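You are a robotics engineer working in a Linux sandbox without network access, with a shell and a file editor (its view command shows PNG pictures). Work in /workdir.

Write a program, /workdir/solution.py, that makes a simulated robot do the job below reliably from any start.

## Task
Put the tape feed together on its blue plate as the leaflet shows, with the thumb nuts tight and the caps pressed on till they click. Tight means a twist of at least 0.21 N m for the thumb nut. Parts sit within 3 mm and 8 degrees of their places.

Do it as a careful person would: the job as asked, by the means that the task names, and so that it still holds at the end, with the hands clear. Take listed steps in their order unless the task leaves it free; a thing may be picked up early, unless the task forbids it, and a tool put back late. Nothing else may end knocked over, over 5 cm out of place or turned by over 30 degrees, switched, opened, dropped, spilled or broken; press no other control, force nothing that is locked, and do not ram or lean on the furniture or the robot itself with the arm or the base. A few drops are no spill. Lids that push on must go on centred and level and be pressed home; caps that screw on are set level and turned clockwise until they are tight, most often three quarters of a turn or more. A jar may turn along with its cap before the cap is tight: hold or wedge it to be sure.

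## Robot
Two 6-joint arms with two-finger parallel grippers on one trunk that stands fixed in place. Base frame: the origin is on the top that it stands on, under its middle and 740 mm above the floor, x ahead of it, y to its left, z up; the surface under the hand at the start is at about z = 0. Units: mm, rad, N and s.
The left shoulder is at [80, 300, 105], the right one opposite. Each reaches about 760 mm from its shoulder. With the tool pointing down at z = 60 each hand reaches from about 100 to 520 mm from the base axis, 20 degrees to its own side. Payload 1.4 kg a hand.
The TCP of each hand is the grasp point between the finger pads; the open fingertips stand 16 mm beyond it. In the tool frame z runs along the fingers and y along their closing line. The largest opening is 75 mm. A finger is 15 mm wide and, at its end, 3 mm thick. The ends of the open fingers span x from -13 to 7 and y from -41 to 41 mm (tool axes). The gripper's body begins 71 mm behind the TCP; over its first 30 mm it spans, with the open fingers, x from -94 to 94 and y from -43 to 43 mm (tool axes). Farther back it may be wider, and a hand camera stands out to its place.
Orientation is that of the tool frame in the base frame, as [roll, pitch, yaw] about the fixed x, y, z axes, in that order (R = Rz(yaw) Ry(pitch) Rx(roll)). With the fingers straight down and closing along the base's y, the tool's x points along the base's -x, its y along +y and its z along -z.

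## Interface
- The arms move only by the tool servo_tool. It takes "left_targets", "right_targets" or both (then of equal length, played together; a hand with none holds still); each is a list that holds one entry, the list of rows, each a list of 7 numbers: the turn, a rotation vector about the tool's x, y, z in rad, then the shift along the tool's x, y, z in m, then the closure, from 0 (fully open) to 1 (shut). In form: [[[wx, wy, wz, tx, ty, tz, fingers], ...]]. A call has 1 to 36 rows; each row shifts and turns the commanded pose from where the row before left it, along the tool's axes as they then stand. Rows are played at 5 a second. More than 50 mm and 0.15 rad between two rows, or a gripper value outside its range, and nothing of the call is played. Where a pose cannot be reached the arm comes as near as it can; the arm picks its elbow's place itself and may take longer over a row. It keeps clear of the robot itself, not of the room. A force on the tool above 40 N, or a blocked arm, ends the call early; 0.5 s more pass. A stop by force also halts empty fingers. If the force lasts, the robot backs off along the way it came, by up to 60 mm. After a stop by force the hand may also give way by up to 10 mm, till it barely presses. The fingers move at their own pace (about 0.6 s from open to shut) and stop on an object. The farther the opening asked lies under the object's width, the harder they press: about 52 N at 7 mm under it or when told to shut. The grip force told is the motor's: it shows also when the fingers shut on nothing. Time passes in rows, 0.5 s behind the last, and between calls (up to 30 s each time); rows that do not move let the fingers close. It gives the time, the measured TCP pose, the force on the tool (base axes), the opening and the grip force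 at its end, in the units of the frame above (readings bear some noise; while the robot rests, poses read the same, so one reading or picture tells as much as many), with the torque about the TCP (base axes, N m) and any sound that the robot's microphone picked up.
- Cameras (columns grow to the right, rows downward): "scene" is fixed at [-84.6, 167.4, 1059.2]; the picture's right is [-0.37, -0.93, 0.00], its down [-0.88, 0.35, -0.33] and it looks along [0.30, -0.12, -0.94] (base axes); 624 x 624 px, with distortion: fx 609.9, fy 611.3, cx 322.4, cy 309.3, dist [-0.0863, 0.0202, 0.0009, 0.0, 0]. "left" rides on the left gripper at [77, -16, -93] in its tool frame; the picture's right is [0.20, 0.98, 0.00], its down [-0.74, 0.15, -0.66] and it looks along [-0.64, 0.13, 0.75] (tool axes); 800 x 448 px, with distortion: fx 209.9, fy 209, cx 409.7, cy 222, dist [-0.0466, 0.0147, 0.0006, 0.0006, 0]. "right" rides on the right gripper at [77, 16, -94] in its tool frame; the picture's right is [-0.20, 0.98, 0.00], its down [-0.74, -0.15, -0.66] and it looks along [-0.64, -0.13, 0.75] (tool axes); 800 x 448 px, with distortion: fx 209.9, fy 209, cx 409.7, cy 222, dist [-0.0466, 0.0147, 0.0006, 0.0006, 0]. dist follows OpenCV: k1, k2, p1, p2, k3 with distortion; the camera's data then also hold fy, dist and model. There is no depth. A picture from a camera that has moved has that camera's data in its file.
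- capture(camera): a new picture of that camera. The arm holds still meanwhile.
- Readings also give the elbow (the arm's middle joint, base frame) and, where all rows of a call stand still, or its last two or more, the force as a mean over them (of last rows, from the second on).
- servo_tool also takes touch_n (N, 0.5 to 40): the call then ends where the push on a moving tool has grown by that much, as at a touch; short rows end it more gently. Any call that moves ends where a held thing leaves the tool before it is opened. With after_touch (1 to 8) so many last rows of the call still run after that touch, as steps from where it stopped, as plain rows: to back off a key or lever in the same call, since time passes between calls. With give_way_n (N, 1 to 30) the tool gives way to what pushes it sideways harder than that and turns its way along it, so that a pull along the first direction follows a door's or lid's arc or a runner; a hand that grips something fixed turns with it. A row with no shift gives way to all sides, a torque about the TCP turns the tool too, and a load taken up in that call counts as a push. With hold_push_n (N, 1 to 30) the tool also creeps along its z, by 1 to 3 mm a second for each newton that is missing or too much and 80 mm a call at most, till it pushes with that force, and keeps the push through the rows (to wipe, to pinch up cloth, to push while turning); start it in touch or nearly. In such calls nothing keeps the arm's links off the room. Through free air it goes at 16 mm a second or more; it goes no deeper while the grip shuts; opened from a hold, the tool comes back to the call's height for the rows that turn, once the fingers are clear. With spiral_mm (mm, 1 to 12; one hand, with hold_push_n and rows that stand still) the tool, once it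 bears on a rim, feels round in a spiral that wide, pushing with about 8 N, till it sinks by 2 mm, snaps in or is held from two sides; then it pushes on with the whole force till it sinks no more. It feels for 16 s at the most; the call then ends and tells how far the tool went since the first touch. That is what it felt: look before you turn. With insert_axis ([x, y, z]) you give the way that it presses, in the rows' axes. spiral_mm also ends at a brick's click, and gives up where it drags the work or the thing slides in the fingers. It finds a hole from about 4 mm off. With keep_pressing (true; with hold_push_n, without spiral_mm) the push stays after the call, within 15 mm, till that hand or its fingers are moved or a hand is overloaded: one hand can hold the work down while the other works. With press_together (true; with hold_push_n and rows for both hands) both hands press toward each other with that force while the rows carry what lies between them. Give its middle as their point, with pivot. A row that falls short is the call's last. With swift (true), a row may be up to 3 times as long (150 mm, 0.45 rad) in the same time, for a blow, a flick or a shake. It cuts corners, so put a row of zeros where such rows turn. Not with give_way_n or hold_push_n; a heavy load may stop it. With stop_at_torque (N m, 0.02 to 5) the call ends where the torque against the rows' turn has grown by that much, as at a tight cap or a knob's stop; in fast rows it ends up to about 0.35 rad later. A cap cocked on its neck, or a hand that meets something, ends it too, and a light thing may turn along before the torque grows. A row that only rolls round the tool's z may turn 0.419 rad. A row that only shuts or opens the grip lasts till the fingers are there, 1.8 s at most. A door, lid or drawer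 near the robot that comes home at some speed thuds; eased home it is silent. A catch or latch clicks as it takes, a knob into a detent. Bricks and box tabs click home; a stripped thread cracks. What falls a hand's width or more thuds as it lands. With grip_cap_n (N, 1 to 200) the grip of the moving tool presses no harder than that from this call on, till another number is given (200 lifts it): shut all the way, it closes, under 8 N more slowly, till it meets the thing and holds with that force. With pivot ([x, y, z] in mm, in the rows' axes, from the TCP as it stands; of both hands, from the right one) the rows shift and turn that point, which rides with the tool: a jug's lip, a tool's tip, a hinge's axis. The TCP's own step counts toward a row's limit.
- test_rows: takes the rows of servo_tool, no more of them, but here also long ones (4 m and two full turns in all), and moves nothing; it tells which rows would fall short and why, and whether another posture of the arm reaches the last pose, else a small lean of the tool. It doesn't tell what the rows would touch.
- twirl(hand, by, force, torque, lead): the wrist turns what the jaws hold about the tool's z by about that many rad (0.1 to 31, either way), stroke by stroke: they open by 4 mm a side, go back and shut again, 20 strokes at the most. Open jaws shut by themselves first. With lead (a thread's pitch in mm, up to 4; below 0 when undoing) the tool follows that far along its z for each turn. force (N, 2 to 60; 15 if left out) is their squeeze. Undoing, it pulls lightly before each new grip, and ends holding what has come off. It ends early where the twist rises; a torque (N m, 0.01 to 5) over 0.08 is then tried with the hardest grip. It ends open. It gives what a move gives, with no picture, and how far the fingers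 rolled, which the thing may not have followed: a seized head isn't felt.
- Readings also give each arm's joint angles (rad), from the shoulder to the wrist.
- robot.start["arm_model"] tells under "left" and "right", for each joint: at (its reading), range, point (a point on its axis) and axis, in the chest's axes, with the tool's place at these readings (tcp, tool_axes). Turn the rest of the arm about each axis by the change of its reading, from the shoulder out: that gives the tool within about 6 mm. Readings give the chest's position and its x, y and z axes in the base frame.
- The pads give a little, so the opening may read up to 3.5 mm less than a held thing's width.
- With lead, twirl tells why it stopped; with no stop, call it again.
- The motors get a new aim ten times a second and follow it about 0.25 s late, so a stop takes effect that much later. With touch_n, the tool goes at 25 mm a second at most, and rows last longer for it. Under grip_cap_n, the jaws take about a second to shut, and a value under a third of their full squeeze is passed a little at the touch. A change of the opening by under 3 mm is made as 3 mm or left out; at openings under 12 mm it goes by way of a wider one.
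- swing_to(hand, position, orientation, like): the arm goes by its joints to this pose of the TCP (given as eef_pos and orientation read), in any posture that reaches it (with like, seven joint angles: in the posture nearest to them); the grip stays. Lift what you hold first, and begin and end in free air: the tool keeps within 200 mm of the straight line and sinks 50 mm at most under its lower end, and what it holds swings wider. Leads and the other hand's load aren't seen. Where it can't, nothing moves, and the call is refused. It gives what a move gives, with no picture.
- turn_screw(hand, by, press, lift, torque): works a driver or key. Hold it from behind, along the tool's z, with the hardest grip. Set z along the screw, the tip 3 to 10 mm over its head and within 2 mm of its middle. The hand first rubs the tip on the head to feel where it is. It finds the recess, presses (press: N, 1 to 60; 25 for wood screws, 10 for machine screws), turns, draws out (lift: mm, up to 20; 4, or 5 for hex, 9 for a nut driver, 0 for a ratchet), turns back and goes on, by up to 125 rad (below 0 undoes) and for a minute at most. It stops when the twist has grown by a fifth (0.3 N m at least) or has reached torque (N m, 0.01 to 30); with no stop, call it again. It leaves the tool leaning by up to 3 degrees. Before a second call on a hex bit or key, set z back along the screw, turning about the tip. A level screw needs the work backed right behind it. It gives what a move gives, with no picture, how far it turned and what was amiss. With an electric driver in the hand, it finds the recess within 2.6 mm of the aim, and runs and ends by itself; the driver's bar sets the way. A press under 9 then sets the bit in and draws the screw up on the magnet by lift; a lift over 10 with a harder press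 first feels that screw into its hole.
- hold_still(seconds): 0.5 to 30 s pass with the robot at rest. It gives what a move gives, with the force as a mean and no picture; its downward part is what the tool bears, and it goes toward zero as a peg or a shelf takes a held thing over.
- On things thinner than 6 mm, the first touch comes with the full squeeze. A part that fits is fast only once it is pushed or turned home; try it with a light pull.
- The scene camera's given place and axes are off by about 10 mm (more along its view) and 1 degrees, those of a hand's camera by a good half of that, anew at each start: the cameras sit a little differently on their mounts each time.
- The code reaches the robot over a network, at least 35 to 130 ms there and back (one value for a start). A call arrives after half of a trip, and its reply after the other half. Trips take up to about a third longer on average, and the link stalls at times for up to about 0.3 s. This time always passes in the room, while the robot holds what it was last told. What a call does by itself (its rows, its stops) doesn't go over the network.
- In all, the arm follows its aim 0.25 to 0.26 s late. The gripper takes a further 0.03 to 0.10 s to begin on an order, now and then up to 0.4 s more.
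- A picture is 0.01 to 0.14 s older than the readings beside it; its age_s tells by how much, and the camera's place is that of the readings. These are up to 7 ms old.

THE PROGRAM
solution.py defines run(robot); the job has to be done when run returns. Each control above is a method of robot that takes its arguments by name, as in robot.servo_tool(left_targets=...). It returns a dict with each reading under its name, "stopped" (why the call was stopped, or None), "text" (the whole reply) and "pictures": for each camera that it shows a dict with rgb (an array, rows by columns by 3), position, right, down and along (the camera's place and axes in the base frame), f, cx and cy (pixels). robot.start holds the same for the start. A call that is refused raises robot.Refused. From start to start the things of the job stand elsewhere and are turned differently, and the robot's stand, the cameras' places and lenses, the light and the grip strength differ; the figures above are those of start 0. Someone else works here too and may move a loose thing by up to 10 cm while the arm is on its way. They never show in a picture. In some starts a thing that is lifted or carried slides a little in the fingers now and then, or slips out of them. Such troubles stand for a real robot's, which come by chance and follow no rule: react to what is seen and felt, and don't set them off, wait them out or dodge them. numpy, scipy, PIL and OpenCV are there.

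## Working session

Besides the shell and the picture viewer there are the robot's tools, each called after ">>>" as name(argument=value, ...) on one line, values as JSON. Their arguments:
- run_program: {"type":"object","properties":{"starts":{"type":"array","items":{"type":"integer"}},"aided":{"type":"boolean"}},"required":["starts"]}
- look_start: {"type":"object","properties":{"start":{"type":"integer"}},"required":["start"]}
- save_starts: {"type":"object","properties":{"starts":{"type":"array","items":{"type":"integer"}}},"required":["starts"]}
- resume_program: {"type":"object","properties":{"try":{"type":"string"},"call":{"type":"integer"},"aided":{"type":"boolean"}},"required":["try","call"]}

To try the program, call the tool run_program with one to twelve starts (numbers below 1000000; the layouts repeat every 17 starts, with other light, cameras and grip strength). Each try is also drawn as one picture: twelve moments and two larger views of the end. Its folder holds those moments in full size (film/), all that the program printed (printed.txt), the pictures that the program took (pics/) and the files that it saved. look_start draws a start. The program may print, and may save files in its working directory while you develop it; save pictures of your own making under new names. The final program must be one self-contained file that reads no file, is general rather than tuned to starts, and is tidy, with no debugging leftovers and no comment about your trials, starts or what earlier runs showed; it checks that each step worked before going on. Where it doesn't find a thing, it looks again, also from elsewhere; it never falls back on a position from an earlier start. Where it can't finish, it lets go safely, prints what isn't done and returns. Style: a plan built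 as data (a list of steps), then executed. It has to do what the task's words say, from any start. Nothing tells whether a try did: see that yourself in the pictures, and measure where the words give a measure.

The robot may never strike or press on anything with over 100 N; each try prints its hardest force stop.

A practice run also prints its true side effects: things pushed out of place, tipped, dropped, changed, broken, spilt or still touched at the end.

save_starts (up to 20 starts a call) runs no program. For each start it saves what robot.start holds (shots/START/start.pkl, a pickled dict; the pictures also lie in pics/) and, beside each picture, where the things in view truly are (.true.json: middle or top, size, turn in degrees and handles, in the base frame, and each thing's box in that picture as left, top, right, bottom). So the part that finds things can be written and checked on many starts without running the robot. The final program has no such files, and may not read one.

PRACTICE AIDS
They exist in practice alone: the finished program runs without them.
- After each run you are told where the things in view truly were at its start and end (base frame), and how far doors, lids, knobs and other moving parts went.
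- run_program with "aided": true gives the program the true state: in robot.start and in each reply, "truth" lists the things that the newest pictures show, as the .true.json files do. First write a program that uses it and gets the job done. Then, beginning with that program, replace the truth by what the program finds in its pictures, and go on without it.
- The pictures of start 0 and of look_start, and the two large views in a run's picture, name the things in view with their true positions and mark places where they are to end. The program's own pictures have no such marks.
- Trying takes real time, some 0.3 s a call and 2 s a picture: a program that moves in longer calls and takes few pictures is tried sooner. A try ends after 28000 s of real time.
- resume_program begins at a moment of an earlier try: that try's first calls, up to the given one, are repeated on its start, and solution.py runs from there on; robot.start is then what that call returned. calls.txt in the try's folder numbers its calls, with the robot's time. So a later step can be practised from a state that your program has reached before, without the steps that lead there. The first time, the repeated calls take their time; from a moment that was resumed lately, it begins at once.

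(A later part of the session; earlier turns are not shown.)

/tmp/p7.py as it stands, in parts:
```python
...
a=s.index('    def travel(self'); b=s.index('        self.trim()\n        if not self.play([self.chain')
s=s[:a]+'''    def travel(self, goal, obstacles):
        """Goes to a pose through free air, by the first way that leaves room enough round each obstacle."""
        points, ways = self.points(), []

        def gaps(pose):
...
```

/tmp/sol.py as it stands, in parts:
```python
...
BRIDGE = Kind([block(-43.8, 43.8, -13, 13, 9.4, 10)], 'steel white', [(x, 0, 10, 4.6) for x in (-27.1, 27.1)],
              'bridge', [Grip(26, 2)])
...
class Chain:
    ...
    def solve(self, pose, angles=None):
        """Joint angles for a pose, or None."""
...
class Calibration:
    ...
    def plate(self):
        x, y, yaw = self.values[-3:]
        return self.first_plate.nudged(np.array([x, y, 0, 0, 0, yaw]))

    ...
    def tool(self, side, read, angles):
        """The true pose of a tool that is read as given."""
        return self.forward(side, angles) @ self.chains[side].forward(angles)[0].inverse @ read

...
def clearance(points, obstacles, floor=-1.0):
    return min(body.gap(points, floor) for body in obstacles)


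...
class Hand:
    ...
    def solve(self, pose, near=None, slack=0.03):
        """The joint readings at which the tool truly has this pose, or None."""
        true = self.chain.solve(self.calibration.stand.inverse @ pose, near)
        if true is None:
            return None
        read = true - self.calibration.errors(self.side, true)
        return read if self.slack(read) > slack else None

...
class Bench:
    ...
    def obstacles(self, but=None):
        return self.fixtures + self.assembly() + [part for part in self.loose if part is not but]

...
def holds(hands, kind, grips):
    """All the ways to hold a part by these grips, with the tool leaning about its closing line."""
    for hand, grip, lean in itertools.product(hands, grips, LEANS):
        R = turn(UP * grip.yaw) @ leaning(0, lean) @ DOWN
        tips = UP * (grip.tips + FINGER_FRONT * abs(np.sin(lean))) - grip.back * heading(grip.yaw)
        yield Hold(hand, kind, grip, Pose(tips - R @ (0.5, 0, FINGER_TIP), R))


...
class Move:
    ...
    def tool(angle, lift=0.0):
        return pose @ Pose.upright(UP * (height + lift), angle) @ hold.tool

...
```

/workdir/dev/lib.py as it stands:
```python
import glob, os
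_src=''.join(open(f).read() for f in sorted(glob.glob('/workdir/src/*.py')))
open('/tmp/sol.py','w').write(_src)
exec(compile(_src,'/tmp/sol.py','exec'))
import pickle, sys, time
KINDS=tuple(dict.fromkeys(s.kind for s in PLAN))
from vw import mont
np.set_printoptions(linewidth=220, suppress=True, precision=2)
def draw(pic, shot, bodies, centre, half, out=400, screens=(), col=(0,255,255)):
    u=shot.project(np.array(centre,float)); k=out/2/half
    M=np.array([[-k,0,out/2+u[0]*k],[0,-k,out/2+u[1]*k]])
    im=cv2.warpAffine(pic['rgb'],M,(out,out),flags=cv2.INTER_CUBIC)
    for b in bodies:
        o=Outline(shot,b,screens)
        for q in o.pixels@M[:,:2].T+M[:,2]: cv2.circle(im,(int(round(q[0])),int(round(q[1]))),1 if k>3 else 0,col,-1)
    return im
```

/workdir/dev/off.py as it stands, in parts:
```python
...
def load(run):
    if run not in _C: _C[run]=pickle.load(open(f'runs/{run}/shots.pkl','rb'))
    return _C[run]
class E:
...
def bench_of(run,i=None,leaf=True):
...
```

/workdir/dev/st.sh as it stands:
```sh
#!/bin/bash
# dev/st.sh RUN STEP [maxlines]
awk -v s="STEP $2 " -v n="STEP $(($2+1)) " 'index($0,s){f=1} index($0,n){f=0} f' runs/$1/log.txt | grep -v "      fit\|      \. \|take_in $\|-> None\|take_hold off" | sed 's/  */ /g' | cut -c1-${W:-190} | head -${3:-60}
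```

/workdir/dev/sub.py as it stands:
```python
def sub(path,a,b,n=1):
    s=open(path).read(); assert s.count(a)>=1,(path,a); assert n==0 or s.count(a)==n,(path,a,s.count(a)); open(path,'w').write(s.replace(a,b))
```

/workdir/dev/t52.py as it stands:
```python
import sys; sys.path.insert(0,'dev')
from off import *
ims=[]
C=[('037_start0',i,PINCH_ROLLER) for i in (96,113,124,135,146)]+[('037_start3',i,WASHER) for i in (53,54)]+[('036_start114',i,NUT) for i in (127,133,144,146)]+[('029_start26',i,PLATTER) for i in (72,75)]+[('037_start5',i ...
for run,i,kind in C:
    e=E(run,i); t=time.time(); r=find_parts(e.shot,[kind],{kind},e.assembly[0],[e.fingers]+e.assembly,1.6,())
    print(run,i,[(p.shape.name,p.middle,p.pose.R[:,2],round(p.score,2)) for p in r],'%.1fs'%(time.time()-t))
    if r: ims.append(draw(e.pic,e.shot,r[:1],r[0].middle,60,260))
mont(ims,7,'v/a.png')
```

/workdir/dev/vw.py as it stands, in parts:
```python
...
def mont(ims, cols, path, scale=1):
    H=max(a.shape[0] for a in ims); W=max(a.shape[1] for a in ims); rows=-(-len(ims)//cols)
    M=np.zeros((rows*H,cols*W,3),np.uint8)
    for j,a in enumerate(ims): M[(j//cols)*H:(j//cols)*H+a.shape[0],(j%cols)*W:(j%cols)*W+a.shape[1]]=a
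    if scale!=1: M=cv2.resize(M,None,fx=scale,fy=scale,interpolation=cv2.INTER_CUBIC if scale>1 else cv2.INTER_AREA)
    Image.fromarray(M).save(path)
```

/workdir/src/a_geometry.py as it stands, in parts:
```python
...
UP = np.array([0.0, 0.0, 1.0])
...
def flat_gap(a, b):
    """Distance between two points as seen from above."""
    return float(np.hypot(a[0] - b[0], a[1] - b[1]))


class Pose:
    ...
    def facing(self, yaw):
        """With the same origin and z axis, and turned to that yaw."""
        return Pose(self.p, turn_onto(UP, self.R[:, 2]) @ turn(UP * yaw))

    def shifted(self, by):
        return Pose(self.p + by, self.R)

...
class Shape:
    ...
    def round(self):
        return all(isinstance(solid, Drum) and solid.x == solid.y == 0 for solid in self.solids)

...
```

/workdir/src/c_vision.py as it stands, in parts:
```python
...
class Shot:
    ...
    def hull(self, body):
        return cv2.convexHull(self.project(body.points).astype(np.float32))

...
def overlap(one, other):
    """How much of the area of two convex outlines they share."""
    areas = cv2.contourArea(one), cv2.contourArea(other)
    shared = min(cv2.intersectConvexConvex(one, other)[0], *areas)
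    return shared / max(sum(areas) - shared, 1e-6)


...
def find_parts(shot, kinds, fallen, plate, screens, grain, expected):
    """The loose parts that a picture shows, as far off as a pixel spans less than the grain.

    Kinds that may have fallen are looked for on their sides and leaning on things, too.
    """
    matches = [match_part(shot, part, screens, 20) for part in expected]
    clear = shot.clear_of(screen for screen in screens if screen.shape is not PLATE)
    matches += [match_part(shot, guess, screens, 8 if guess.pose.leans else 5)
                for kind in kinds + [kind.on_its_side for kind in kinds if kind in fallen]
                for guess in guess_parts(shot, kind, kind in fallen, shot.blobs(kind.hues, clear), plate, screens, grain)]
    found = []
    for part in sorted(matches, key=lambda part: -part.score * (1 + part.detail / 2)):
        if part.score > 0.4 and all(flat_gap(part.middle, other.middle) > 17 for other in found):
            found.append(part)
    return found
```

View /workdir/v/a.png

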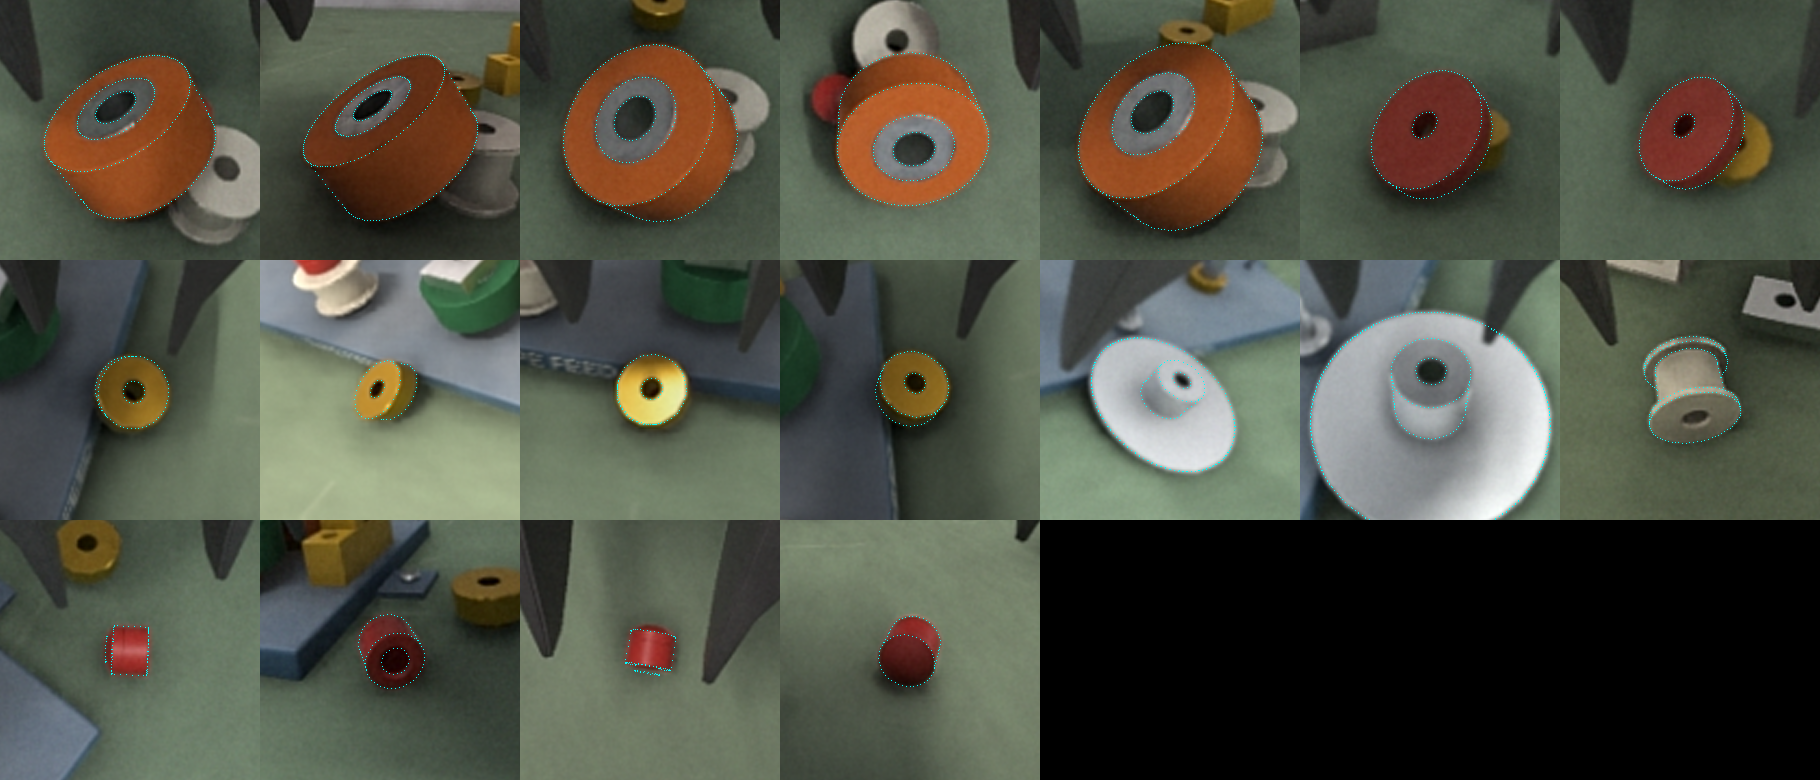

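```bash
cd /workdir && python - <<'E'
import sys; sys.path.insert(0,'dev')
from sub import sub
sub('src/c_vision.py','''        if part.score > 0.4 and all(flat_gap(part.middle, other.middle) > 17 for other in found):''','''        if part.score > 0.4 and all(flat_gap(part.middle, other.middle) > 17 and overlap(shot.hull(part), shot.hull(other)) < 0.45
                                    for other in found):''')
E
python dev/t52.py | sed -n 12p; SHOVE=0.5 timeout 500 python dev/mc.py 300 306 2>&1 | tail -12 | cut -c1-250; ./mk.sh dev/trace.py dev/chaos.py
```

```text
029_start26 72 [('platter', array([268.19,  46.41,  20.14]), array([-0.19,  0.01,  0.98]), 0.79)] 0.7s
300 [315, 19] 
301 [365, -30] 
302 [365, 69] NOPLAN bridge[[658, -276]]; FAIL
303 [365, -80] 
304 [365, 19] 
305 [365, 69] 
```

>>> run_program(starts=[7,8,9,10,11,13,14,15])

```text
start 7: the program ran to its end; ended at 869 s after 665 calls; force stops 0; side effects: none; picture: runs/038_start7/film.png
truly, at the start (base frame, mm): brake washer middle [199.0, 203.0, 4.0], turned 107.0 degrees; reel platter middle [197.0, 330.0, 12.0], turned 50.0 degrees; small tape reel middle [489.0, 149.0, 10.0], turned 84.0 degrees; keeper disc middle [433.0, 291.0, 8.0], turned 88.0 degrees; roller bush middle [241.0, 118.0, 5.0], turned -8.0 degrees; roller bush middle [292.0, -246.0, 5.0], turned -106.0 degrees; drive roller middle [215.0, 36.0, 11.0], turned -90.0 degrees; pinch roller middle [252.0, -89.0, 11.0], turned 134.0 degrees; roller bridge middle [423.0, -203.0, 5.0], turned -37.0 degrees; guide roller middle [480.0, -23.0, 12.0], turned -84.0 degrees; guide roller middle [440.0, -360.0, 12.0], turned 154.0 degrees; tape guide middle [145.0, -158.0, 20.0], turned -13.0 degrees;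 thumb nut middle [340.0, 344.0, 8.0], turned 110.0 degrees; thumb nut middle [174.0, -79.0, 8.0], turned -3.0 degrees; thumb nut middle [143.0, 46.0, 8.0], turned -131.0 degrees; post cap middle [358.0, -220.0, 8.0], turned 111.0 degrees
truly, at the end (base frame, mm): reel platter middle [380.0, 150.0, 32.0], turned -37.0 degrees; small tape reel middle [380.0, 150.0, 33.0], turned 66.0 degrees; keeper disc middle [433.0, 291.0, 8.0], turned 88.0 degrees; drive roller middle [338.0, 5.0, 33.0], turned -142.0 degrees; pinch roller middle [392.0, 3.0, 33.0], turned 57.0 degrees; roller bridge middle [377.0, -17.0, 49.0], turned -88.0 degrees; guide roller middle [317.0, 87.0, 32.0], turned -59.0 degrees; guide roller middle [410.0, 58.0, 32.0], turned -150.0 degrees; tape guide middle [140.0, -154.0, 20.0], turned -27.0 degrees; thumb nut middle [340.0, 344.0, 8.0], turned 110.0 degrees; thumb nut middle [174.0, -79.0, 8.0], turned -3.0 degrees; thumb nut middle [143.0, 47.0, 8.0], turned -130.0 degrees; post cap middle [358.0, -220.0, 8.0], turned 111.0 degrees; post cap middle [573.0, -190.0, 8.0], turned 92.0 degrees; long partition middle [229.0, 535.0, 17.0], turned -90.0 degrees; white mailer left inner wall middle [110.0, -551.0, 2.0], turned to 0.0 degrees (shut 90.0, open 0.0)
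truly, parts that move: white mailer left inner wall turns from 90 (shut) to 0 (open) degrees: 0 at the start, 0 to 0 on the way, 0 at the end; white mailer left wall top turns from 90 (shut) to 0 (open) degrees: 0 at the start, 0 to 0 on the way, 0 at the end
bush on the far axle: the bush slipped out of the fingers
bush on the near axle: the bush slipped out of the fingers
brake washer on the spindle: the brake washer slipped out of the fingers
pinch roller on the far axle: the pinch roller slipped out of the fingers
drive roller on the near axle: the drive roller slipped out of the fingers
drive roller on the near axle: the drive roller is not where it was seen before
reel on the platter: the reel slipped out of the fingers
bridge on the axles: the bridge slipped out of the fingers
FAILED bridge on the axles no bridge was found within reach
Stopped: no bridge was found within reach. Not done: bridge on the axles; keeper on the spindle; tape guide on the pins; cap on the far guide post; cap on the near guide post; thumb nut on the spindle; thumb nut on the far axle; thumb nut on the near axle.

start 8: the program ran to its end; ended at 1391 s after 949 calls; force stops 0; side effects: none; picture: runs/038_start8/film.png
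truly, at the start (base frame, mm): brake washer middle [310.0, 210.0, 4.0], turned 139.0 degrees; reel platter middle [102.0, 126.0, 12.0], turned -76.0 degrees; small tape reel middle [480.0, -75.0, 10.0], turned -115.0 degrees; keeper disc middle [492.0, 296.0, 8.0], turned -138.0 degrees; roller bush middle [334.0, -179.0, 5.0], turned -169.0 degrees; roller bush middle [444.0, -303.0, 5.0], turned -137.0 degrees; drive roller middle [255.0, -231.0, 11.0], turned -105.0 degrees; pinch roller middle [364.0, -273.0, 11.0], turned -95.0 degrees; roller bridge middle [362.0, -372.0, 5.0], turned 3.0 degrees; guide roller middle [461.0, 198.0, 12.0], turned 153.0 degrees; guide roller middle [246.0, 138.0, 12.0], turned 61.0 degrees; tape guide middle [198.0, -41.0, 20.0], turned -74.0 degrees; thumb nut middle [133.0, -171.0, 8.0], turned 114.0 degrees; thumb nut middle [235.0, -97.0, 8.0], turned 40.0 degrees; thumb nut middle [484.0, 47.0, 8.0], turned -96.0 degrees; post cap middle [516.0, -253.0, 8.0], turned 119.0 degrees
truly, at the end (base frame, mm): reel platter middle [380.0, 100.0, 31.0], turned -109.0 degrees; small tape reel middle [381.0, 100.0, 32.0], turned -144.0 degrees; keeper disc middle [380.0, 100.0, 51.0], turned -171.0 degrees; drive roller middle [337.0, -46.0, 33.0], turned -113.0 degrees; pinch roller middle [392.0, -46.0, 33.0], turned -63.0 degrees; roller bridge middle [366.0, -46.0, 50.0], turned 90.0 degrees; guide roller middle [410.0, 8.0, 32.0], turned 69.0 degrees; guide roller middle [317.0, 38.0, 32.0], turned 22.0 degrees; tape guide middle [365.0, -96.0, 32.0], turned -90.0 degrees; thumb nut middle [392.0, -46.0, 62.0], turned 105.0 degrees; thumb nut middle [380.0, 100.0, 66.0], turned 50.0 degrees; thumb nut middle [338.0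, -46.0, 62.0], turned -168.0 degrees; post cap middle [317.0, 38.0, 53.0], turned 167.0 degrees; post cap middle [410.0, 8.0, 53.0], turned 125.0 degrees; long partition middle [229.0, 485.0, 17.0], turned -90.0 degrees; white mailer left inner wall middle [110.0, -601.0, 2.0], turned to 0.0 degrees (shut 90.0, open 0.0)
truly, parts that move: white mailer left front ear turns from 90 (shut) to 0 (open) degrees: -0 at the start, -0 to -0 on the way, -0 at the end; white mailer left back ear turns from 90 (shut) to 0 (open) degrees: 0 at the start, 0 to 0 on the way, 0 at the end; white mailer left inner wall turns from 90 (shut) to 0 (open) degrees: 0 at the start, 0 to 0 on the way, 0 at the end; white mailer left wall top turns from 90 (shut) to 0 (open) degrees: 0 at the start, 0 to 0 on the way, 0 at the end
platter on the spindle: the platter slipped out of the fingers
platter on the spindle: the platter is not where it was seen before
drive roller on the near axle: the drive roller is not where it was seen before
guide roller on the far guide post: the guide roller slipped out of the fingers
guide roller on the near guide post: the guide roller slipped out of the fingers
reel on the platter: the reel slipped out of the fingers
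cap on the near guide post: the cap slipped out of the fingers
The tape feed is put together.

start 9: the program ran to its end; ended at 1791 s after 1115 calls; force stops 0; side effects: none; picture: runs/038_start9/film.png
truly, at the start (base frame, mm): brake washer middle [232.0, 31.0, 4.0], turned 136.0 degrees; reel platter middle [132.0, 76.0, 12.0], turned 15.0 degrees; small tape reel middle [328.0, 271.0, 10.0], turned 118.0 degrees; keeper disc middle [474.0, 284.0, 8.0], turned -136.0 degrees; roller bush middle [558.0, -252.0, 5.0], turned 154.0 degrees; roller bush middle [221.0, -110.0, 5.0], turned 71.0 degrees; drive roller middle [166.0, -250.0, 11.0], turned -112.0 degrees; pinch roller middle [442.0, -195.0, 11.0], turned 89.0 degrees; roller bridge middle [498.0, 116.0, 5.0], turned -7.0 degrees; guide roller middle [174.0, -40.0, 12.0], turned -23.0 degrees; guide roller middle [449.0, -275.0, 12.0], turned 56.0 degrees; tape guide middle [455.0, -139.0, 20.0], turned 82.0 degrees; thumb nut middle [230.0, 313.0, 8.0], turned 138.0 degrees; thumb nut middle [370.0, -191.0, 8.0], turned 74.0 degrees; thumb nut middle [340.0, -263.0, 8.0], turned -44.0 degrees; post cap middle [143.0, -166.0, 8.0], turned 8.0 degrees
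truly, at the end (base frame, mm): reel platter middle [380.0, 101.0, 32.0], turned 39.0 degrees; small tape reel middle [380.0, 102.0, 33.0], turned 108.0 degrees; keeper disc middle [380.0, 105.0, 77.0], turned -166.0 degrees; drive roller middle [337.0, -46.0, 33.0], turned -109.0 degrees; pinch roller middle [392.0, -47.0, 33.0], turned -82.0 degrees; roller bridge middle [365.0, -47.0, 50.0], turned 90.0 degrees; guide roller middle [317.0, 38.0, 32.0], turned 19.0 degrees; guide roller middle [410.0, 8.0, 32.0], turned 108.0 degrees; tape guide middle [455.0, -135.0, 20.0], turned 79.0 degrees; thumb nut middle [230.0, 313.0, 8.0], turned 138.0 degrees; thumb nut middle [370.0, -191.0, 8.0], turned 74.0 degrees; thumb nut middle [340.0, -263.0, 8.0], turned -44.0 degrees; post cap middle [143.0, -166.0, 8.0], turned 8.0 degrees; post cap middle [251.0, -205.0, 8.0], turned 94.0 degrees; white mailer left inner wall middle [110.0, -601.0, 2.0], turned to 0.0 degrees (shut 90.0, open 0.0); purple sample box middle [235.0, -575.0, 9.0], turned 0.0 degrees
truly, parts that move: white mailer left inner wall turns from 90 (shut) to 0 (open) degrees: 0 at the start, 0 to 0 on the way, 0 at the end
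bush on the near axle: the bush slipped out of the fingers
bush on the near axle: the bush does not go on
bush on the near axle: the bush does not sit in the fingers as it should
bush on the near axle: the bush is not where it was seen before
brake washer on the spindle: the brake washer slipped out of the fingers
pinch roller on the far axle: the pinch roller slipped out of the fingers
pinch roller on the far axle: the pinch roller is not where it was seen before
guide roller on the far guide post: the guide roller slipped out of the fingers
guide roller on the near guide post: the guide roller on its side is not between the fingers
guide roller on the near guide post: the guide roller on its side is not between the fingers
guide roller on the near guide post: the guide roller on its side is not between the fingers
guide roller on the near guide post: the guide roller slipped out of the fingers
guide roller on the near guide post: the guide roller on its side is not where it was seen before
reel on the platter: the reel slipped out of the fingers
keeper on the spindle: the keeper slipped out of the fingers
keeper on the spindle: the keeper on its side is not where it was seen before
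FAILED keeper on the spindle no keeper was found within reach
Stopped: no keeper was found within reach. Not done: keeper on the spindle; tape guide on the pins; cap on the far guide post; cap on the near guide post; thumb nut on the spindle; thumb nut on the far axle; thumb nut on the near axle.

start 10: the program ran to its end; ended at 1781 s after 1159 calls; force stops 0; side effects: none; picture: runs/038_start10/film.png
truly, at the start (base frame, mm): brake washer middle [218.0, 172.0, 4.0], turned 10.0 degrees; reel platter middle [315.0, 200.0, 12.0], turned -107.0 degrees; small tape reel middle [172.0, 96.0, 10.0], turned 177.0 degrees; keeper disc middle [466.0, 282.0, 8.0], turned 127.0 degrees; roller bush middle [286.0, -323.0, 5.0], turned 32.0 degrees; roller bush middle [520.0, -329.0, 5.0], turned -122.0 degrees; drive roller middle [288.0, -183.0, 11.0], turned 23.0 degrees; pinch roller middle [491.0, 7.0, 11.0], turned 104.0 degrees; roller bridge middle [513.0, -243.0, 5.0], turned -104.0 degrees; guide roller middle [184.0, 14.0, 12.0], turned -121.0 degrees; guide roller middle [501.0, -149.0, 12.0], turned -1.0 degrees; tape guide middle [637.0, -195.0, 20.0], turned 84.0 degrees; thumb nut middle [261.0, 324.0, 8.0], turned -94.0 degrees; thumb nut middle [481.0, 168.0, 8.0], turned 17.0 degrees; thumb nut middle [362.0, -206.0, 8.0], turned -100.0 degrees; post cap middle [381.0, -295.0, 8.0], turned 77.0 degrees
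truly, at the end (base frame, mm): reel platter middle [379.0, 100.0, 31.0], turned -142.0 degrees; small tape reel middle [379.0, 100.0, 32.0], turned -77.0 degrees; keeper disc middle [379.0, 100.0, 51.0], turned 97.0 degrees; drive roller middle [338.0, -47.0, 33.0], turned -70.0 degrees; pinch roller middle [392.0, -46.0, 33.0], turned 107.0 degrees; roller bridge middle [365.0, -46.0, 50.0], turned -90.0 degrees; guide roller middle [410.0, 8.0, 32.0], turned -137.0 degrees; guide roller middle [317.0, 38.0, 32.0], turned 163.0 degrees; tape guide middle [365.0, -96.0, 32.0], turned 90.0 degrees; thumb nut middle [380.0, 100.0, 66.0], turned 135.0 degrees; thumb nut middle [338.0, -46.0, 62.0], turned -53.0 degrees; thumb nut middle [392.0, -46.0, 62.0], turned -98.0 degrees; post cap middle [410.0, 8.0, 53.0], turned 117.0 degrees; post cap middle [317.0, 38.0, 53.0], turned -161.0 degrees; long partition middle [229.0, 485.0, 17.0], turned -90.0 degrees; white mailer left inner wall middle [110.0, -601.0, 2.0], turned to 0.0 degrees (shut 90.0, open 0.0)
truly, parts that move: white mailer left inner wall turns from 90 (shut) to 0 (open) degrees: 0 at the start, 0 to 0 on the way, 0 at the end; white mailer left lid wing turns from 90 (shut) to 0 (open) degrees: 0 at the start, 0 to 0 on the way, 0 at the end; white mailer left outer wall turns from 90 (shut) to 0 (open) degrees: -0 at the start, -0 to -0 on the way, -0 at the end; white mailer left back ear turns from 90 (shut) to 0 (open) degrees: 0 at the start, 0 to 0 on the way, 0 at the end
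bush on the near axle: the bush slipped out of the fingers
platter on the spindle: the platter is not where it was seen before
platter on the spindle: the platter is not where it was seen before
platter on the spindle: the platter slipped out of the fingers
drive roller on the near axle: the drive roller slipped out of the fingers
guide roller on the far guide post: the guide roller slipped out of the fingers
reel on the platter: the reel slipped out of the fingers
bridge on the axles: the bridge slipped out of the fingers
tape guide on the pins: the tape guide slipped out of the fingers
cap on the far guide post: the cap slipped out of the fingers
cap on the far guide post: the cap is not where it was seen before
cap on the near guide post: the cap slipped out of the fingers
thumb nut on the near axle: the thumb nut slipped out of the fingers
The tape feed is put together.

start 11: the program ran to its end; ended at 2330 s after 1279 calls; force stops 0; side effects: none; picture: runs/038_start11/film.png
truly, at the start (base frame, mm): brake washer middle [236.0, 4.0, 4.0], turned 152.0 degrees; reel platter middle [186.0, -140.0, 12.0], turned -168.0 degrees; small tape reel middle [481.0, -43.0, 10.0], turned 96.0 degrees; keeper disc middle [240.0, 187.0, 8.0], turned 151.0 degrees; roller bush middle [345.0, -525.0, 5.0], turned -137.0 degrees; roller bush middle [362.0, -430.0, 5.0], turned 60.0 degrees; drive roller middle [570.0, -485.0, 11.0], turned 171.0 degrees; pinch roller middle [269.0, -429.0, 11.0], turned -47.0 degrees; roller bridge middle [428.0, -512.0, 5.0], turned -176.0 degrees; guide roller middle [457.0, -203.0, 12.0], turned 76.0 degrees; guide roller middle [191.0, -260.0, 12.0], turned 17.0 degrees; tape guide middle [602.0, -351.0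, 20.0], turned 148.0 degrees; thumb nut middle [290.0, -267.0, 8.0], turned 2.0 degrees; thumb nut middle [359.0, -268.0, 8.0], turned 1.0 degrees; thumb nut middle [199.0, -435.0, 8.0], turned 26.0 degrees; post cap middle [337.0, -331.0, 8.0], turned -13.0 degrees
truly, at the end (base frame, mm): reel platter middle [380.0, -1.0, 31.0], turned -179.0 degrees; small tape reel middle [380.0, -2.0, 32.0], turned 123.0 degrees; keeper disc middle [380.0, 0.0, 51.0], turned 122.0 degrees; drive roller middle [338.0, -147.0, 33.0], turned -151.0 degrees; pinch roller middle [391.0, -146.0, 33.0], turned 26.0 degrees; roller bridge middle [366.0, -147.0, 50.0], turned -90.0 degrees; guide roller middle [410.0, -92.0, 32.0], turned 123.0 degrees; guide roller middle [317.0, -63.0, 32.0], turned 73.0 degrees; tape guide middle [366.0, -196.0, 32.0], turned 90.0 degrees; thumb nut middle [339.0, -146.0, 63.0], turned -26.0 degrees; thumb nut middle [380.0, 0.0, 66.0], turned -4.0 degrees; thumb nut middle [392.0, -146.0, 62.0], turned 78.0 degrees; post cap middle [410.0, -92.0, 53.0], turned -7.0 degrees; post cap middle [317.0, -62.0, 53.0], turned -162.0 degrees; purple sample box middle [235.0, -675.0, 9.0], turned 0.0 degrees; white mailer left inner wall middle [110.0, -701.0, 2.0], turned to 0.0 degrees (shut 90.0, open 0.0)
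truly, parts that move: white mailer left inner wall turns from 90 (shut) to 0 (open) degrees: 0 at the start, 0 to 0 on the way, 0 at the end
bush on the far axle: the bush slipped out of the fingers
drive roller on the near axle: the drive roller slipped out of the fingers
drive roller on the near axle: the drive roller is not where it was seen before
guide roller on the far guide post: the guide roller slipped out of the fingers
bridge on the axles: the bridge slipped out of the fingers
keeper on the spindle: the keeper slipped out of the fingers
thumb nut on the spindle: the thumb nut slipped out of the fingers
thumb nut on the near axle: the fingers did not shut on the thumb nut as they should
thumb nut on the near axle: the thumb nut does not get tight
thumb nut on the near axle: the fingers did not shut on the thumb nut as they should
thumb nut on the near axle: the thumb nut does not get tight
thumb nut on the near axle: the thumb nut does not get tight
FAILED thumb nut on the near axle the thumb nut is not home
Stopped: the thumb nut is not home. Not done: thumb nut on the near axle.

start 13: the program ran to its end; ended at 1986 s after 1193 calls; force stops 0; side effects: none; picture: runs/038_start13/film.png
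truly, at the start (base frame, mm): brake washer middle [235.0, -10.0, 4.0], turned -100.0 degrees; reel platter middle [113.0, 96.0, 12.0], turned 32.0 degrees; small tape reel middle [487.0, 154.0, 10.0], turned -83.0 degrees; keeper disc middle [453.0, 244.0, 8.0], turned -97.0 degrees; roller bush middle [494.0, -45.0, 5.0], turned 166.0 degrees; roller bush middle [222.0, -99.0, 5.0], turned -125.0 degrees; drive roller middle [401.0, -281.0, 11.0], turned 60.0 degrees; pinch roller middle [545.0, -328.0, 11.0], turned -118.0 degrees; roller bridge middle [102.0, -157.0, 5.0], turned 62.0 degrees; guide roller middle [202.0, 159.0, 12.0], turned 1.0 degrees; guide roller middle [471.0, -174.0, 12.0], turned -57.0 degrees; tape guide middle [226.0, -275.0, 20.0], turned -68.0 degrees; thumb nut middle [212.0, 87.0, 8.0], turned -132.0 degrees; thumb nut middle [512.0, 75.0, 8.0], turned 150.0 degrees; thumb nut middle [208.0, -177.0, 8.0], turned -58.0 degrees; post cap middle [481.0, -318.0, 8.0], turned 64.0 degrees
truly, at the end (base frame, mm): reel platter middle [380.0, 99.0, 32.0], turned -24.0 degrees; small tape reel middle [379.0, 100.0, 33.0], turned 165.0 degrees; keeper disc middle [380.0, 99.0, 51.0], turned 95.0 degrees; drive roller middle [338.0, -47.0, 33.0], turned 54.0 degrees; pinch roller middle [392.0, -47.0, 33.0], turned 116.0 degrees; roller bridge middle [366.0, -47.0, 50.0], turned 90.0 degrees; guide roller middle [317.0, 38.0, 32.0], turned -15.0 degrees; guide roller middle [410.0, 8.0, 32.0], turned -16.0 degrees; tape guide middle [366.0, -96.0, 32.0], turned 89.0 degrees; thumb nut middle [380.0, 100.0, 67.0], turned 9.0 degrees; thumb nut middle [512.0, 75.0, 8.0], turned 150.0 degrees; thumb nut middle [208.0, -177.0, 8.0],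 turned -58.0 degrees; post cap middle [317.0, 38.0, 53.0], turned 74.0 degrees; post cap middle [410.0, 8.0, 53.0], turned 99.0 degrees; purple sample box middle [235.0, -575.0, 9.0], turned 0.0 degrees; white mailer left inner wall middle [110.0, -601.0, 2.0], turned to 0.0 degrees (shut 90.0, open 0.0)
truly, parts that move: white mailer left inner wall turns from 90 (shut) to 0 (open) degrees: 0 at the start, 0 to 0 on the way, 0 at the end; white mailer left outer wall turns from 90 (shut) to 0 (open) degrees: -0 at the start, -0 to -0 on the way, -0 at the end; white mailer left lid wing turns from 90 (shut) to 0 (open) degrees: 0 at the start, 0 to 0 on the way, 0 at the end; white mailer left wall top turns from 90 (shut) to 0 (open) degrees: 0 at the start, 0 to 0 on the way, 0 at the end; white mailer left front ear turns from 90 (shut) to 0 (open) degrees: -0 at the start, -0 to -0 on the way, -0 at the end; white mailer tuck flap turns from 90 (shut) to 0 (open) degrees: -0 at the start, -0 to -0 on the way, -0 at the end
bush on the near axle: the bush slipped out of the fingers
brake washer on the spindle: the brake washer slipped out of the fingers
pinch roller on the far axle: the pinch roller slipped out of the fingers
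guide roller on the far guide post: the guide roller slipped out of the fingers
guide roller on the near guide post: the guide roller slipped out of the fingers
reel on the platter: the reel slipped out of the fingers
keeper on the spindle: the keeper slipped out of the fingers
cap on the far guide post: the cap slipped out of the fingers
cap on the near guide post: the cap is not where it was seen before
thumb nut on the spindle: the thumb nut slipped out of the fingers
thumb nut on the spindle: the fingers did not shut on the thumb nut as they should
thumb nut on the spindle: the thumb nut does not get tight
thumb nut on the spindle: the thumb nut does not get tight
thumb nut on the spindle: the thumb nut does not get tight
FAILED thumb nut on the spindle the thumb nut is not home
Stopped: the thumb nut is not home. Not done: thumb nut on the spindle; thumb nut on the far axle; thumb nut on the near axle.

start 14: the program ran to its end; ended at 614 s after 463 calls; force stops 0; side effects: none; picture: runs/038_start14/film.png
truly, at the start (base frame, mm): brake washer middle [179.0, 49.0, 4.0], turned -68.0 degrees; reel platter middle [371.0, 77.0, 12.0], turned 44.0 degrees; small tape reel middle [470.0, -189.0, 10.0], turned -136.0 degrees; keeper disc middle [540.0, 109.0, 8.0], turned -17.0 degrees; roller bush middle [538.0, -523.0, 5.0], turned 42.0 degrees; roller bush middle [249.0, -458.0, 5.0], turned 97.0 degrees; drive roller middle [189.0, -415.0, 11.0], turned -3.0 degrees; pinch roller middle [356.0, -456.0, 11.0], turned -105.0 degrees; roller bridge middle [229.0, -156.0, 5.0], turned -24.0 degrees; guide roller middle [491.0, -351.0, 12.0], turned -26.0 degrees; guide roller middle [359.0, -360.0, 12.0], turned -141.0 degrees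; tape guide middle [455.0, -422.0, 20.0], turned 6.0 degrees; thumb nut middle [495.0, -23.0, 8.0], turned -102.0 degrees; thumb nut middle [230.0, -24.0, 8.0], turned -126.0 degrees; thumb nut middle [130.0, -160.0, 8.0], turned -123.0 degrees; post cap middle [238.0, -311.0, 8.0], turned -98.0 degrees
truly, at the end (base frame, mm): brake washer middle [380.0, -100.0, 16.0], turned 123.0 degrees; reel platter middle [380.0, -100.0, 32.0], turned 9.0 degrees; small tape reel middle [380.0, -100.0, 33.0], turned -119.0 degrees; keeper disc middle [540.0, 109.0, 8.0], turned -17.0 degrees; roller bush middle [392.0, -246.0, 17.0], turned 146.0 degrees; drive roller middle [338.0, -247.0, 33.0], turned 71.0 degrees; pinch roller middle [392.0, -247.0, 33.0], turned -83.0 degrees; roller bridge middle [345.0, -189.0, 17.0], turned 121.0 degrees; guide roller middle [317.0, -162.0, 32.0], turned 9.0 degrees; guide roller middle [409.0, -192.0, 32.0], turned -20.0 degrees; tape guide middle [455.0, -422.0, 20.0], turned 6.0 degrees; thumb nut middle [495.0, -23.0, 8.0], turned -102.0 degrees; thumb nut middle [230.0, -24.0, 8.0], turned -126.0 degrees; thumb nut middle [130.0, -160.0, 8.0], turned -123.0 degrees; post cap middle [238.0, -311.0, 8.0], turned -98.0 degrees; post cap middle [599.0, -422.0, 8.0], turned 150.0 degrees
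bush on the near axle: the bush slipped out of the fingers
brake washer on the spindle: the brake washer slipped out of the fingers
platter on the spindle: the platter slipped out of the fingers
guide roller on the near guide post: the guide roller slipped out of the fingers
bridge on the axles: the bridge slipped out of the fingers
FAILED bridge on the axles no bridge was found within reach
Stopped: no bridge was found within reach. Not done: bridge on the axles; keeper on the spindle; tape guide on the pins; cap on the far guide post; cap on the near guide post; thumb nut on the spindle; thumb nut on the far axle; thumb nut on the near axle.

start 15: the program ran to its end; ended at 654 s after 472 calls; force stops 0; side effects: mailer leaflet was pushed out of place; picture: runs/038_start15/film.png
truly, at the start (base frame, mm): brake washer middle [117.0, 187.0, 4.0], turned -117.0 degrees; reel platter middle [283.0, 248.0, 12.0], turned 12.0 degrees; small tape reel middle [492.0, 140.0, 10.0], turned -86.0 degrees; keeper disc middle [451.0, 235.0, 8.0], turned -101.0 degrees; roller bush middle [455.0, -359.0, 5.0], turned -123.0 degrees; roller bush middle [233.0, -167.0, 5.0], turned 5.0 degrees; drive roller middle [237.0, -265.0, 11.0], turned -81.0 degrees; pinch roller middle [436.0, -246.0, 11.0], turned -174.0 degrees; roller bridge middle [197.0, -368.0, 5.0], turned -10.0 degrees; guide roller middle [486.0, 70.0, 12.0], turned -150.0 degrees; guide roller middle [485.0, -126.0, 12.0], turned -126.0 degrees; tape guide middle [116.0, -46.0, 20.0], turned -41.0 degrees; thumb nut middle [178.0, 93.0, 8.0], turned 12.0 degrees; thumb nut middle [235.0, -59.0, 8.0], turned 83.0 degrees; thumb nut middle [306.0, -183.0, 8.0], turned 157.0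 degrees; post cap middle [432.0, -305.0, 8.0], turned 36.0 degrees
truly, at the end (base frame, mm): reel platter middle [379.0, 100.0, 32.0], turned -8.0 degrees; small tape reel middle [380.0, 99.0, 33.0], turned -113.0 degrees; keeper disc middle [451.0, 235.0, 8.0], turned -101.0 degrees; drive roller middle [338.0, -46.0, 33.0], turned -92.0 degrees; pinch roller middle [392.0, -47.0, 33.0], turned -159.0 degrees; roller bridge middle [363.0, -257.0, 13.0], turned -113.0 degrees; guide roller middle [317.0, 38.0, 32.0], turned -137.0 degrees; guide roller middle [410.0, 7.0, 32.0], turned -91.0 degrees; tape guide middle [116.0, -46.0, 20.0], turned -41.0 degrees; thumb nut middle [178.0, 93.0, 8.0], turned 12.0 degrees; thumb nut middle [235.0, -59.0, 8.0], turned 83.0 degrees; thumb nut middle [306.0, -182.0, 8.0], turned 157.0 degrees; post cap middle [432.0, -305.0, 8.0], turned 36.0 degrees; post cap middle [434.0, -168.0, 8.0], turned 90.0 degrees; purple sample box middle [235.0, -575.0, 9.0], turned 0.0 degrees; white mailer left inner wall middle [110.0, -601.0, 2.0], turned to 0.0 degrees (shut 90.0, open 0.0)
truly, parts that move: white mailer left inner wall turns from 90 (shut) to 0 (open) degrees: 0 at the start, 0 to 0 on the way, 0 at the end
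bush on the near axle: the bush slipped out of the fingers
drive roller on the near axle: the drive roller slipped out of the fingers
guide roller on the far guide post: the guide roller slipped out of the fingers
bridge on the axles: the bridge slipped out of the fingers
bridge on the axles: the bridge is not where it was seen before
bridge on the axles: the bridge is not where it was seen before
bridge on the axles: the bridge is not where it was seen before
FAILED bridge on the axles no bridge was found within reach
Stopped: no bridge was found within reach. Not done: bridge on the axles; keeper on the spindle; tape guide on the pins; cap on the far guide post; cap on the near guide post; thumb nut on the spindle; thumb nut on the far axle; thumb nut on the near axle.
```

```bash
cd /workdir; dev/st.sh 038_start15 9 300 | grep -v "shot" | sed 's/take_in.*\(bridge[^|]*\).*/take_in \1/' | grep -v "take_in [^b]" | head -30;  dev/st.sh 038_start13 14 300 | grep -v "shot" | sed 's/take_in.*\(thumb[^|]*\).*/take_in \1/' | grep -v "take_in [^t]" | head -30; dev/st.sh 038_start11 16 300 | grep -v "shot" | sed 's/take_in.*\(thumb[^|]*\).*/take_in \1/' | grep -v "take_in [^t]" | head -20; python - <<'E'
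import sys; sys.path.insert(0,'/workdir/dev')
import os; os.chdir('/workdir')
from off import *
ims=[]
def pick(run,tag,k): 
    L=load(run); return [i for i,e in enumerate(L) if e['tag']==tag][k]
for run,tag,k,half in [('038_start7','9:height_on_post',0,110),('038_start9','10:height_on_post',0,110),('038_start14','9:height_on_post',1,150),('038_start15','9:pick_up',-1,130),('038_start13','14:pick_up',-3,60),('038_start13','14:pick_up',-1,60),('038_start13','14:height_on_post',-1,60),('038_start11','16:pick_up',-3,60),('038_start11','16:pick_up',-1,60),('038_start11','16:height_on_post',-1,60)]:
    i=pick(run,tag,k); e=E(run,i); ims.append(draw(e.pic,e.shot,[],e.tool([0,0,40]),half,360)); print(run,i)
mont(ims,5,'v/a.png')
E
```

```text
 526 STEP 9 bridge on the axles
 532 allowed_move -> cost 1.3 right lean 0.00 grip(26,0) from [ 178. -372.1 -1.4] yaw -1.78 score 1.00 to [355.7 -53.9 44.4] yaw -0.02 final True
 535 take_in bridge 180,-367 0.96
 547 >> None ['heard: thud']
 547 DROP bridge at [ 362.9 -209.5 125.8] row 9
 547 thread_on !! Slip('the bridge slipped out of the fingers')
 564 take_in bridge 344,-27
 564 take_in bridge 547,-60
 564 take_in bridge 550,-60
 564 allowed_move -> cost 10.9 right lean 0.60 grip(26,25) from [ 549.8 -609. 0. ] yaw -0.03 score 0.73 to [ 165. -125. 0.] yaw 1.57 final False
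 588 pick_up !! Mishap('the bridge is not where it was seen before')
 593 take_in bridge 353,-26
 593 take_in bridge 352,-25
 593 allowed_move -> cost 10.4 right lean 0.60 grip(26,25,skew) from [ 563.6 -597.2 16.7] yaw 0.02 score 0.66 to [ 165. -125. 0.] yaw 1.57 final False
 609 pick_up !! Mishap('the bridge is not where it was seen before')
 615 take_in bridge 346,-27
 615 take_in bridge 353,-26
 615 allowed_move -> cost 9.1 right lean 0.70 grip(26,25) from [ 602.8 -608.8 0. ] yaw -0.21 score 0.54 to [ 165. -125. 0.] yaw 1.57 final False
 634 pick_up !! Mishap('the bridge is not where it was seen before')
 640 take_in bridge 344,-27
 640 take_in bridge 344,-27
 640 FAILED bridge on the axles no bridge was found within reach
 640 END
 968 STEP 14 thumb nut on the spindle
 977 allowed_move -> cost 1.0 left lean 0.12 grip(27.5,0) from [218.1 78.9 -0.1] yaw -0.95 score 0.91 to [388.3 84.3 58.7] yaw -0.85 final True
 983 take_in thumb nut 220,78 0.89
 993 DROP thumb nut at [291.3 65.5 93.6] row 2
 993 thread_on !! Slip('the thumb nut slipped out of the fingers')
 1010 take_in thumb nut 205,-190 0.88
 1010 allowed_move -> cost 1.4 left lean 0.12 grip(27.5,0) from [265.9 26.6 2.5] yaw -0.38 score 0.88 to [388.2 84.3 58.7] yaw -0.31 final True
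 1020 take_in thumb nut 266,28 0.86
 1039 lower -> -0.36
 1039 thread_on -> [388.3 83. 58.9] yaw -0.32
 1050 screw_down !! Mishap('the fingers did not shut on the thumb nut as they should')
 1056 height_on_post -> -3.30
 1062 lower -> -11.30
 1356 screw_down !! Mishap('the thumb nut does not get tight')
 1362 height_on_post -> -3.58
 1370 lower -> -11.58
 1664 screw_down !! Mishap('the thumb nut does not get tight')
 1670 height_on_post -> -3.89
 1679 lower -> -11.89
 1974 screw_down !! Mishap('the thumb nut does not get tight')
 1980 height_on_post -> -3.78
 1980 FAILED thumb nut on the spindle the thumb nut is not home
 1986 END
 1296 STEP 16 thumb nut on the near axle
 1296 allowed_move -> cost 1.7 right lean 0.00 grip(27.5,0) from [389.1 -72.4 15. ] yaw -0.73 score 0.88 to [ 332.9 -145. 54.6] yaw 0.52 final True
 1303 take_in thumb nut 390,-76 0.74
 1328 lower -> -0.51
 1328 thread_on -> [ 331.9 -144.2 54.5] yaw 0.52
 1340 screw_down !! Mishap('the fingers did not shut on the thumb nut as they should')
 1347 height_on_post -> -2.34
 1357 lower -> -10.34
 1659 screw_down !! Mishap('the thumb nut does not get tight')
 1666 height_on_post -> -2.60
 1674 take_on_post !! Mishap('the fingers did not shut on the thumb nut as they should')
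 1676 height_on_post -> -2.48
 1683 lower -> -10.48
 1992 screw_down !! Mishap('the thumb nut does not get tight')
 2000 height_on_post -> -2.19
 2006 lower -> -10.19
 2317 screw_down !! Mishap('the thumb nut does not get tight')
 2324 height_on_post -> -2.31
 2324 FAILED thumb nut on the near axle the thumb nut is not home
 2329 END
038_start7 120
038_start9 198
038_start14 94
038_start15 94
038_start13 152
038_start13 154
038_start13 159
038_start11 145
038_start11 147
038_start11 153
```

View /workdir/v/a.png

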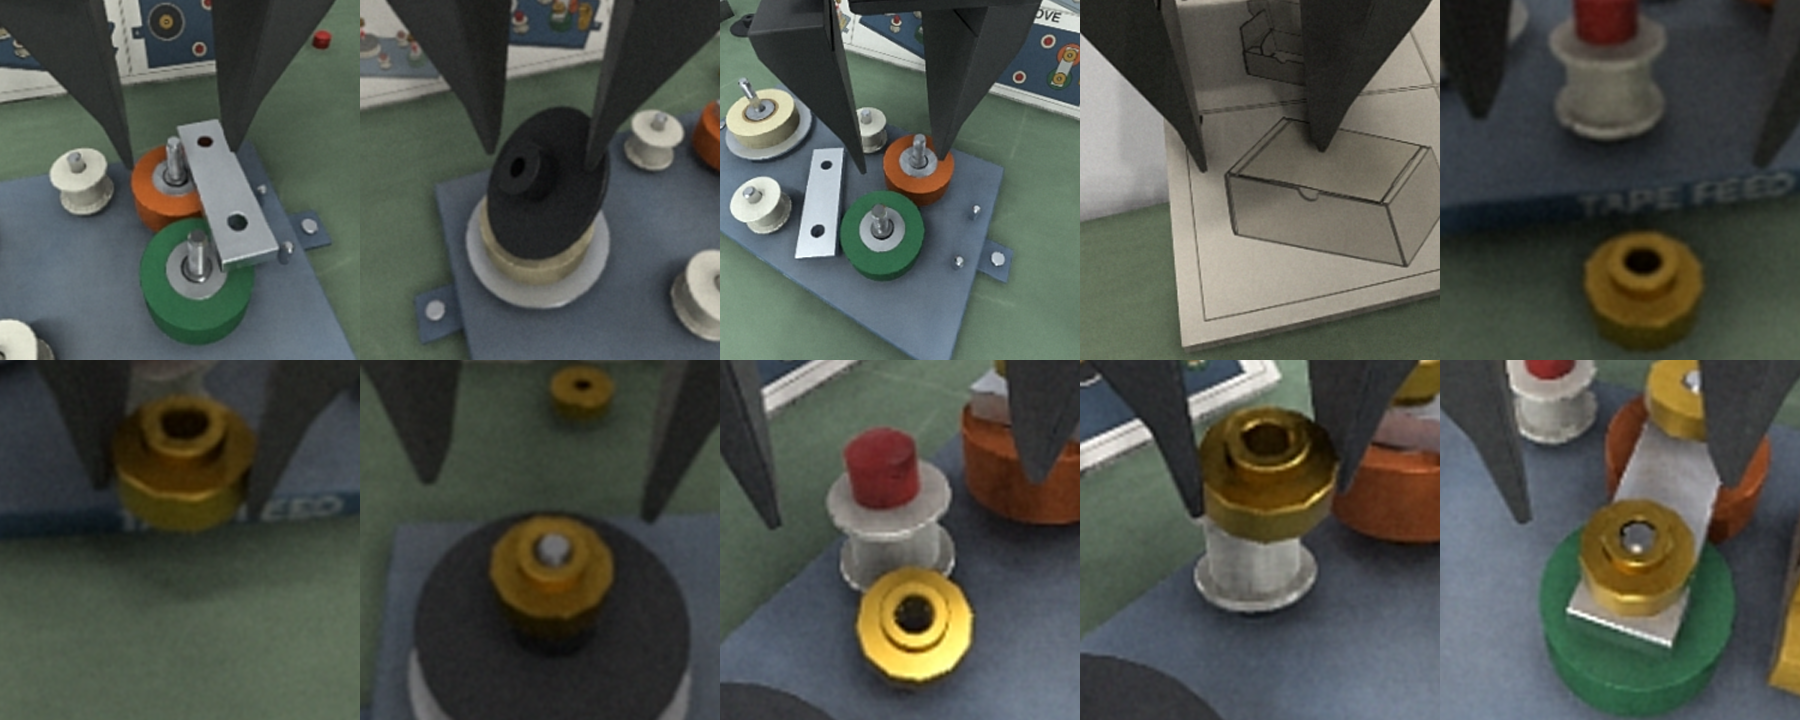

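```bash
cd /workdir && dev/st.sh 038_start14 9 300 | grep -v "shot" | grep -o "bridge[^|]*" | head -12; dev/st.sh 038_start15 9 300 | W=400 grep -o "bridge[^|]*" | head -3; grep "take_in" runs/038_start15/log.txt | tail -8 | grep -o "bridge[^|]*"| tr '\n' ';'; cat > dev/t49.py <<'E'
import sys; sys.path.insert(0,'dev')
from off import *
run='038_start14'; L=load(run)
b=bench_of(run,len(L)-2)
print([(p.shape.name,p.pose.p,round(p.pose.yaw,2),round(p.score,2)) for p in b.loose]); print(b.calibration.plate.p)
part=[p for p in b.loose if p.shape is BRIDGE][0]
g=BRIDGE.grips[0]
for grip in [g]+BRIDGE.makeshifts+[replace(g,back=k,spare=s) for k in (15,25,34) for s in (12,8)]:
  best=[]
  for hold in holds(b.hands,BRIDGE,[grip]):
   for yaw in (0,np.pi):
    pose=part.pose.facing(part.pose.yaw+yaw)@grip.twist; tool=pose@hold.tool
    ok=hold.hand.solve(tool) is not None and hold.hand.solve(tool.shifted(UP*hold.hover)) is not None
    swept=np.vstack([tool(hold.hand.hull(hold.wide))+UP*up for up in np.linspace(0,hold.hover,4)])
    if ok: best.append((round(clearance(swept,b.obstacles(part),14),1),hold.hand.side,round(hold.lean,2),round(yaw)))
  print(grip,max(best,default=None))
E
python dev/t49.py
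```

```text
bridge on the axles
bridge 230,-158 1.00
bridge at [ 364.5 -251.7 104.9] row 12
bridge slipped out of the fingers')
bridge 344,-195 0.93 
bridge 344,-195 0.93 
bridge 344,-195 0.93 
bridge on the axles no bridge was found within reach
bridge on the axles
bridge 180,-367 0.96
bridge at [ 362.9 -209.5 125.8] row 9
bridge 353,-260 0.72 ;bridge 22,3 0.53 ;bridge on its side -51,20 0.46 ;bridge -7,33 0.44 ;bridge on its side 399,-3 0.43 ;bridge on its side 325,-259 0.42;bridge 352,-259 0.72 ;bridge 22,4 0.53 ;bridge -9,33 0.47 ;bridge on its side 399,1 0.47;bridge 346,-277 0.72 ;bridge 22,3 0.58 ;bridge 603,-609 0.54 ;bridge -8,33 0.46 ;bridge on its side 390,2 0.43 ;bridge on its side 316,-255 0.42;bridge 353,-260 0.72 ;bridge 603,-609 0.54 ;bridge 21,4 0.51 ;bridge on its side 326,-259 0.42 ;bridge -8,34 0.41;bridge 344,-275 0.74 ;bridge 22,3 0.57 ;bridge on its side 400,1 0.54 ;bridge -6,34 0.40;bridge 344,-275 0.74 ;bridge 22,3 0.56 ;bridge -7,34 0.45;[('cap', array([ 596.42, -428.53,   -1.52]), 0.0, 0.98), ('thumb nut', array([232.63, -27.79,  -0.68]), -0.0, 0.94), ('keeper', array([545.59, 100.86,  -0.02]), -0.0, 0.95), ('cap', array([ 238.13, -314.63,    0.73]), -0.0, 0.97), ('tape guide', array([ 452.99, -429.8 ,   -1.08]), 1.65, 0.88), ('thumb nut', array([499.81, -28.82,  -0.4 ]), 0.0, 0.96), ('thumb nut', array([ 130.6 , -160.89,    0.11]), 0.0, 0.92)]
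[ 365.61 -186.29    0.  ]Traceback (most recent call last):
  File "/workdir/dev/t49.py", line 6, in <module>
    part=[p for p in b.loose if p.shape is BRIDGE][0]
         ~~~~~~~~~~~~~~~~~~~~~~~~~~~~~~~~~~~~~~~~~^^^
IndexError: list index out of range
```

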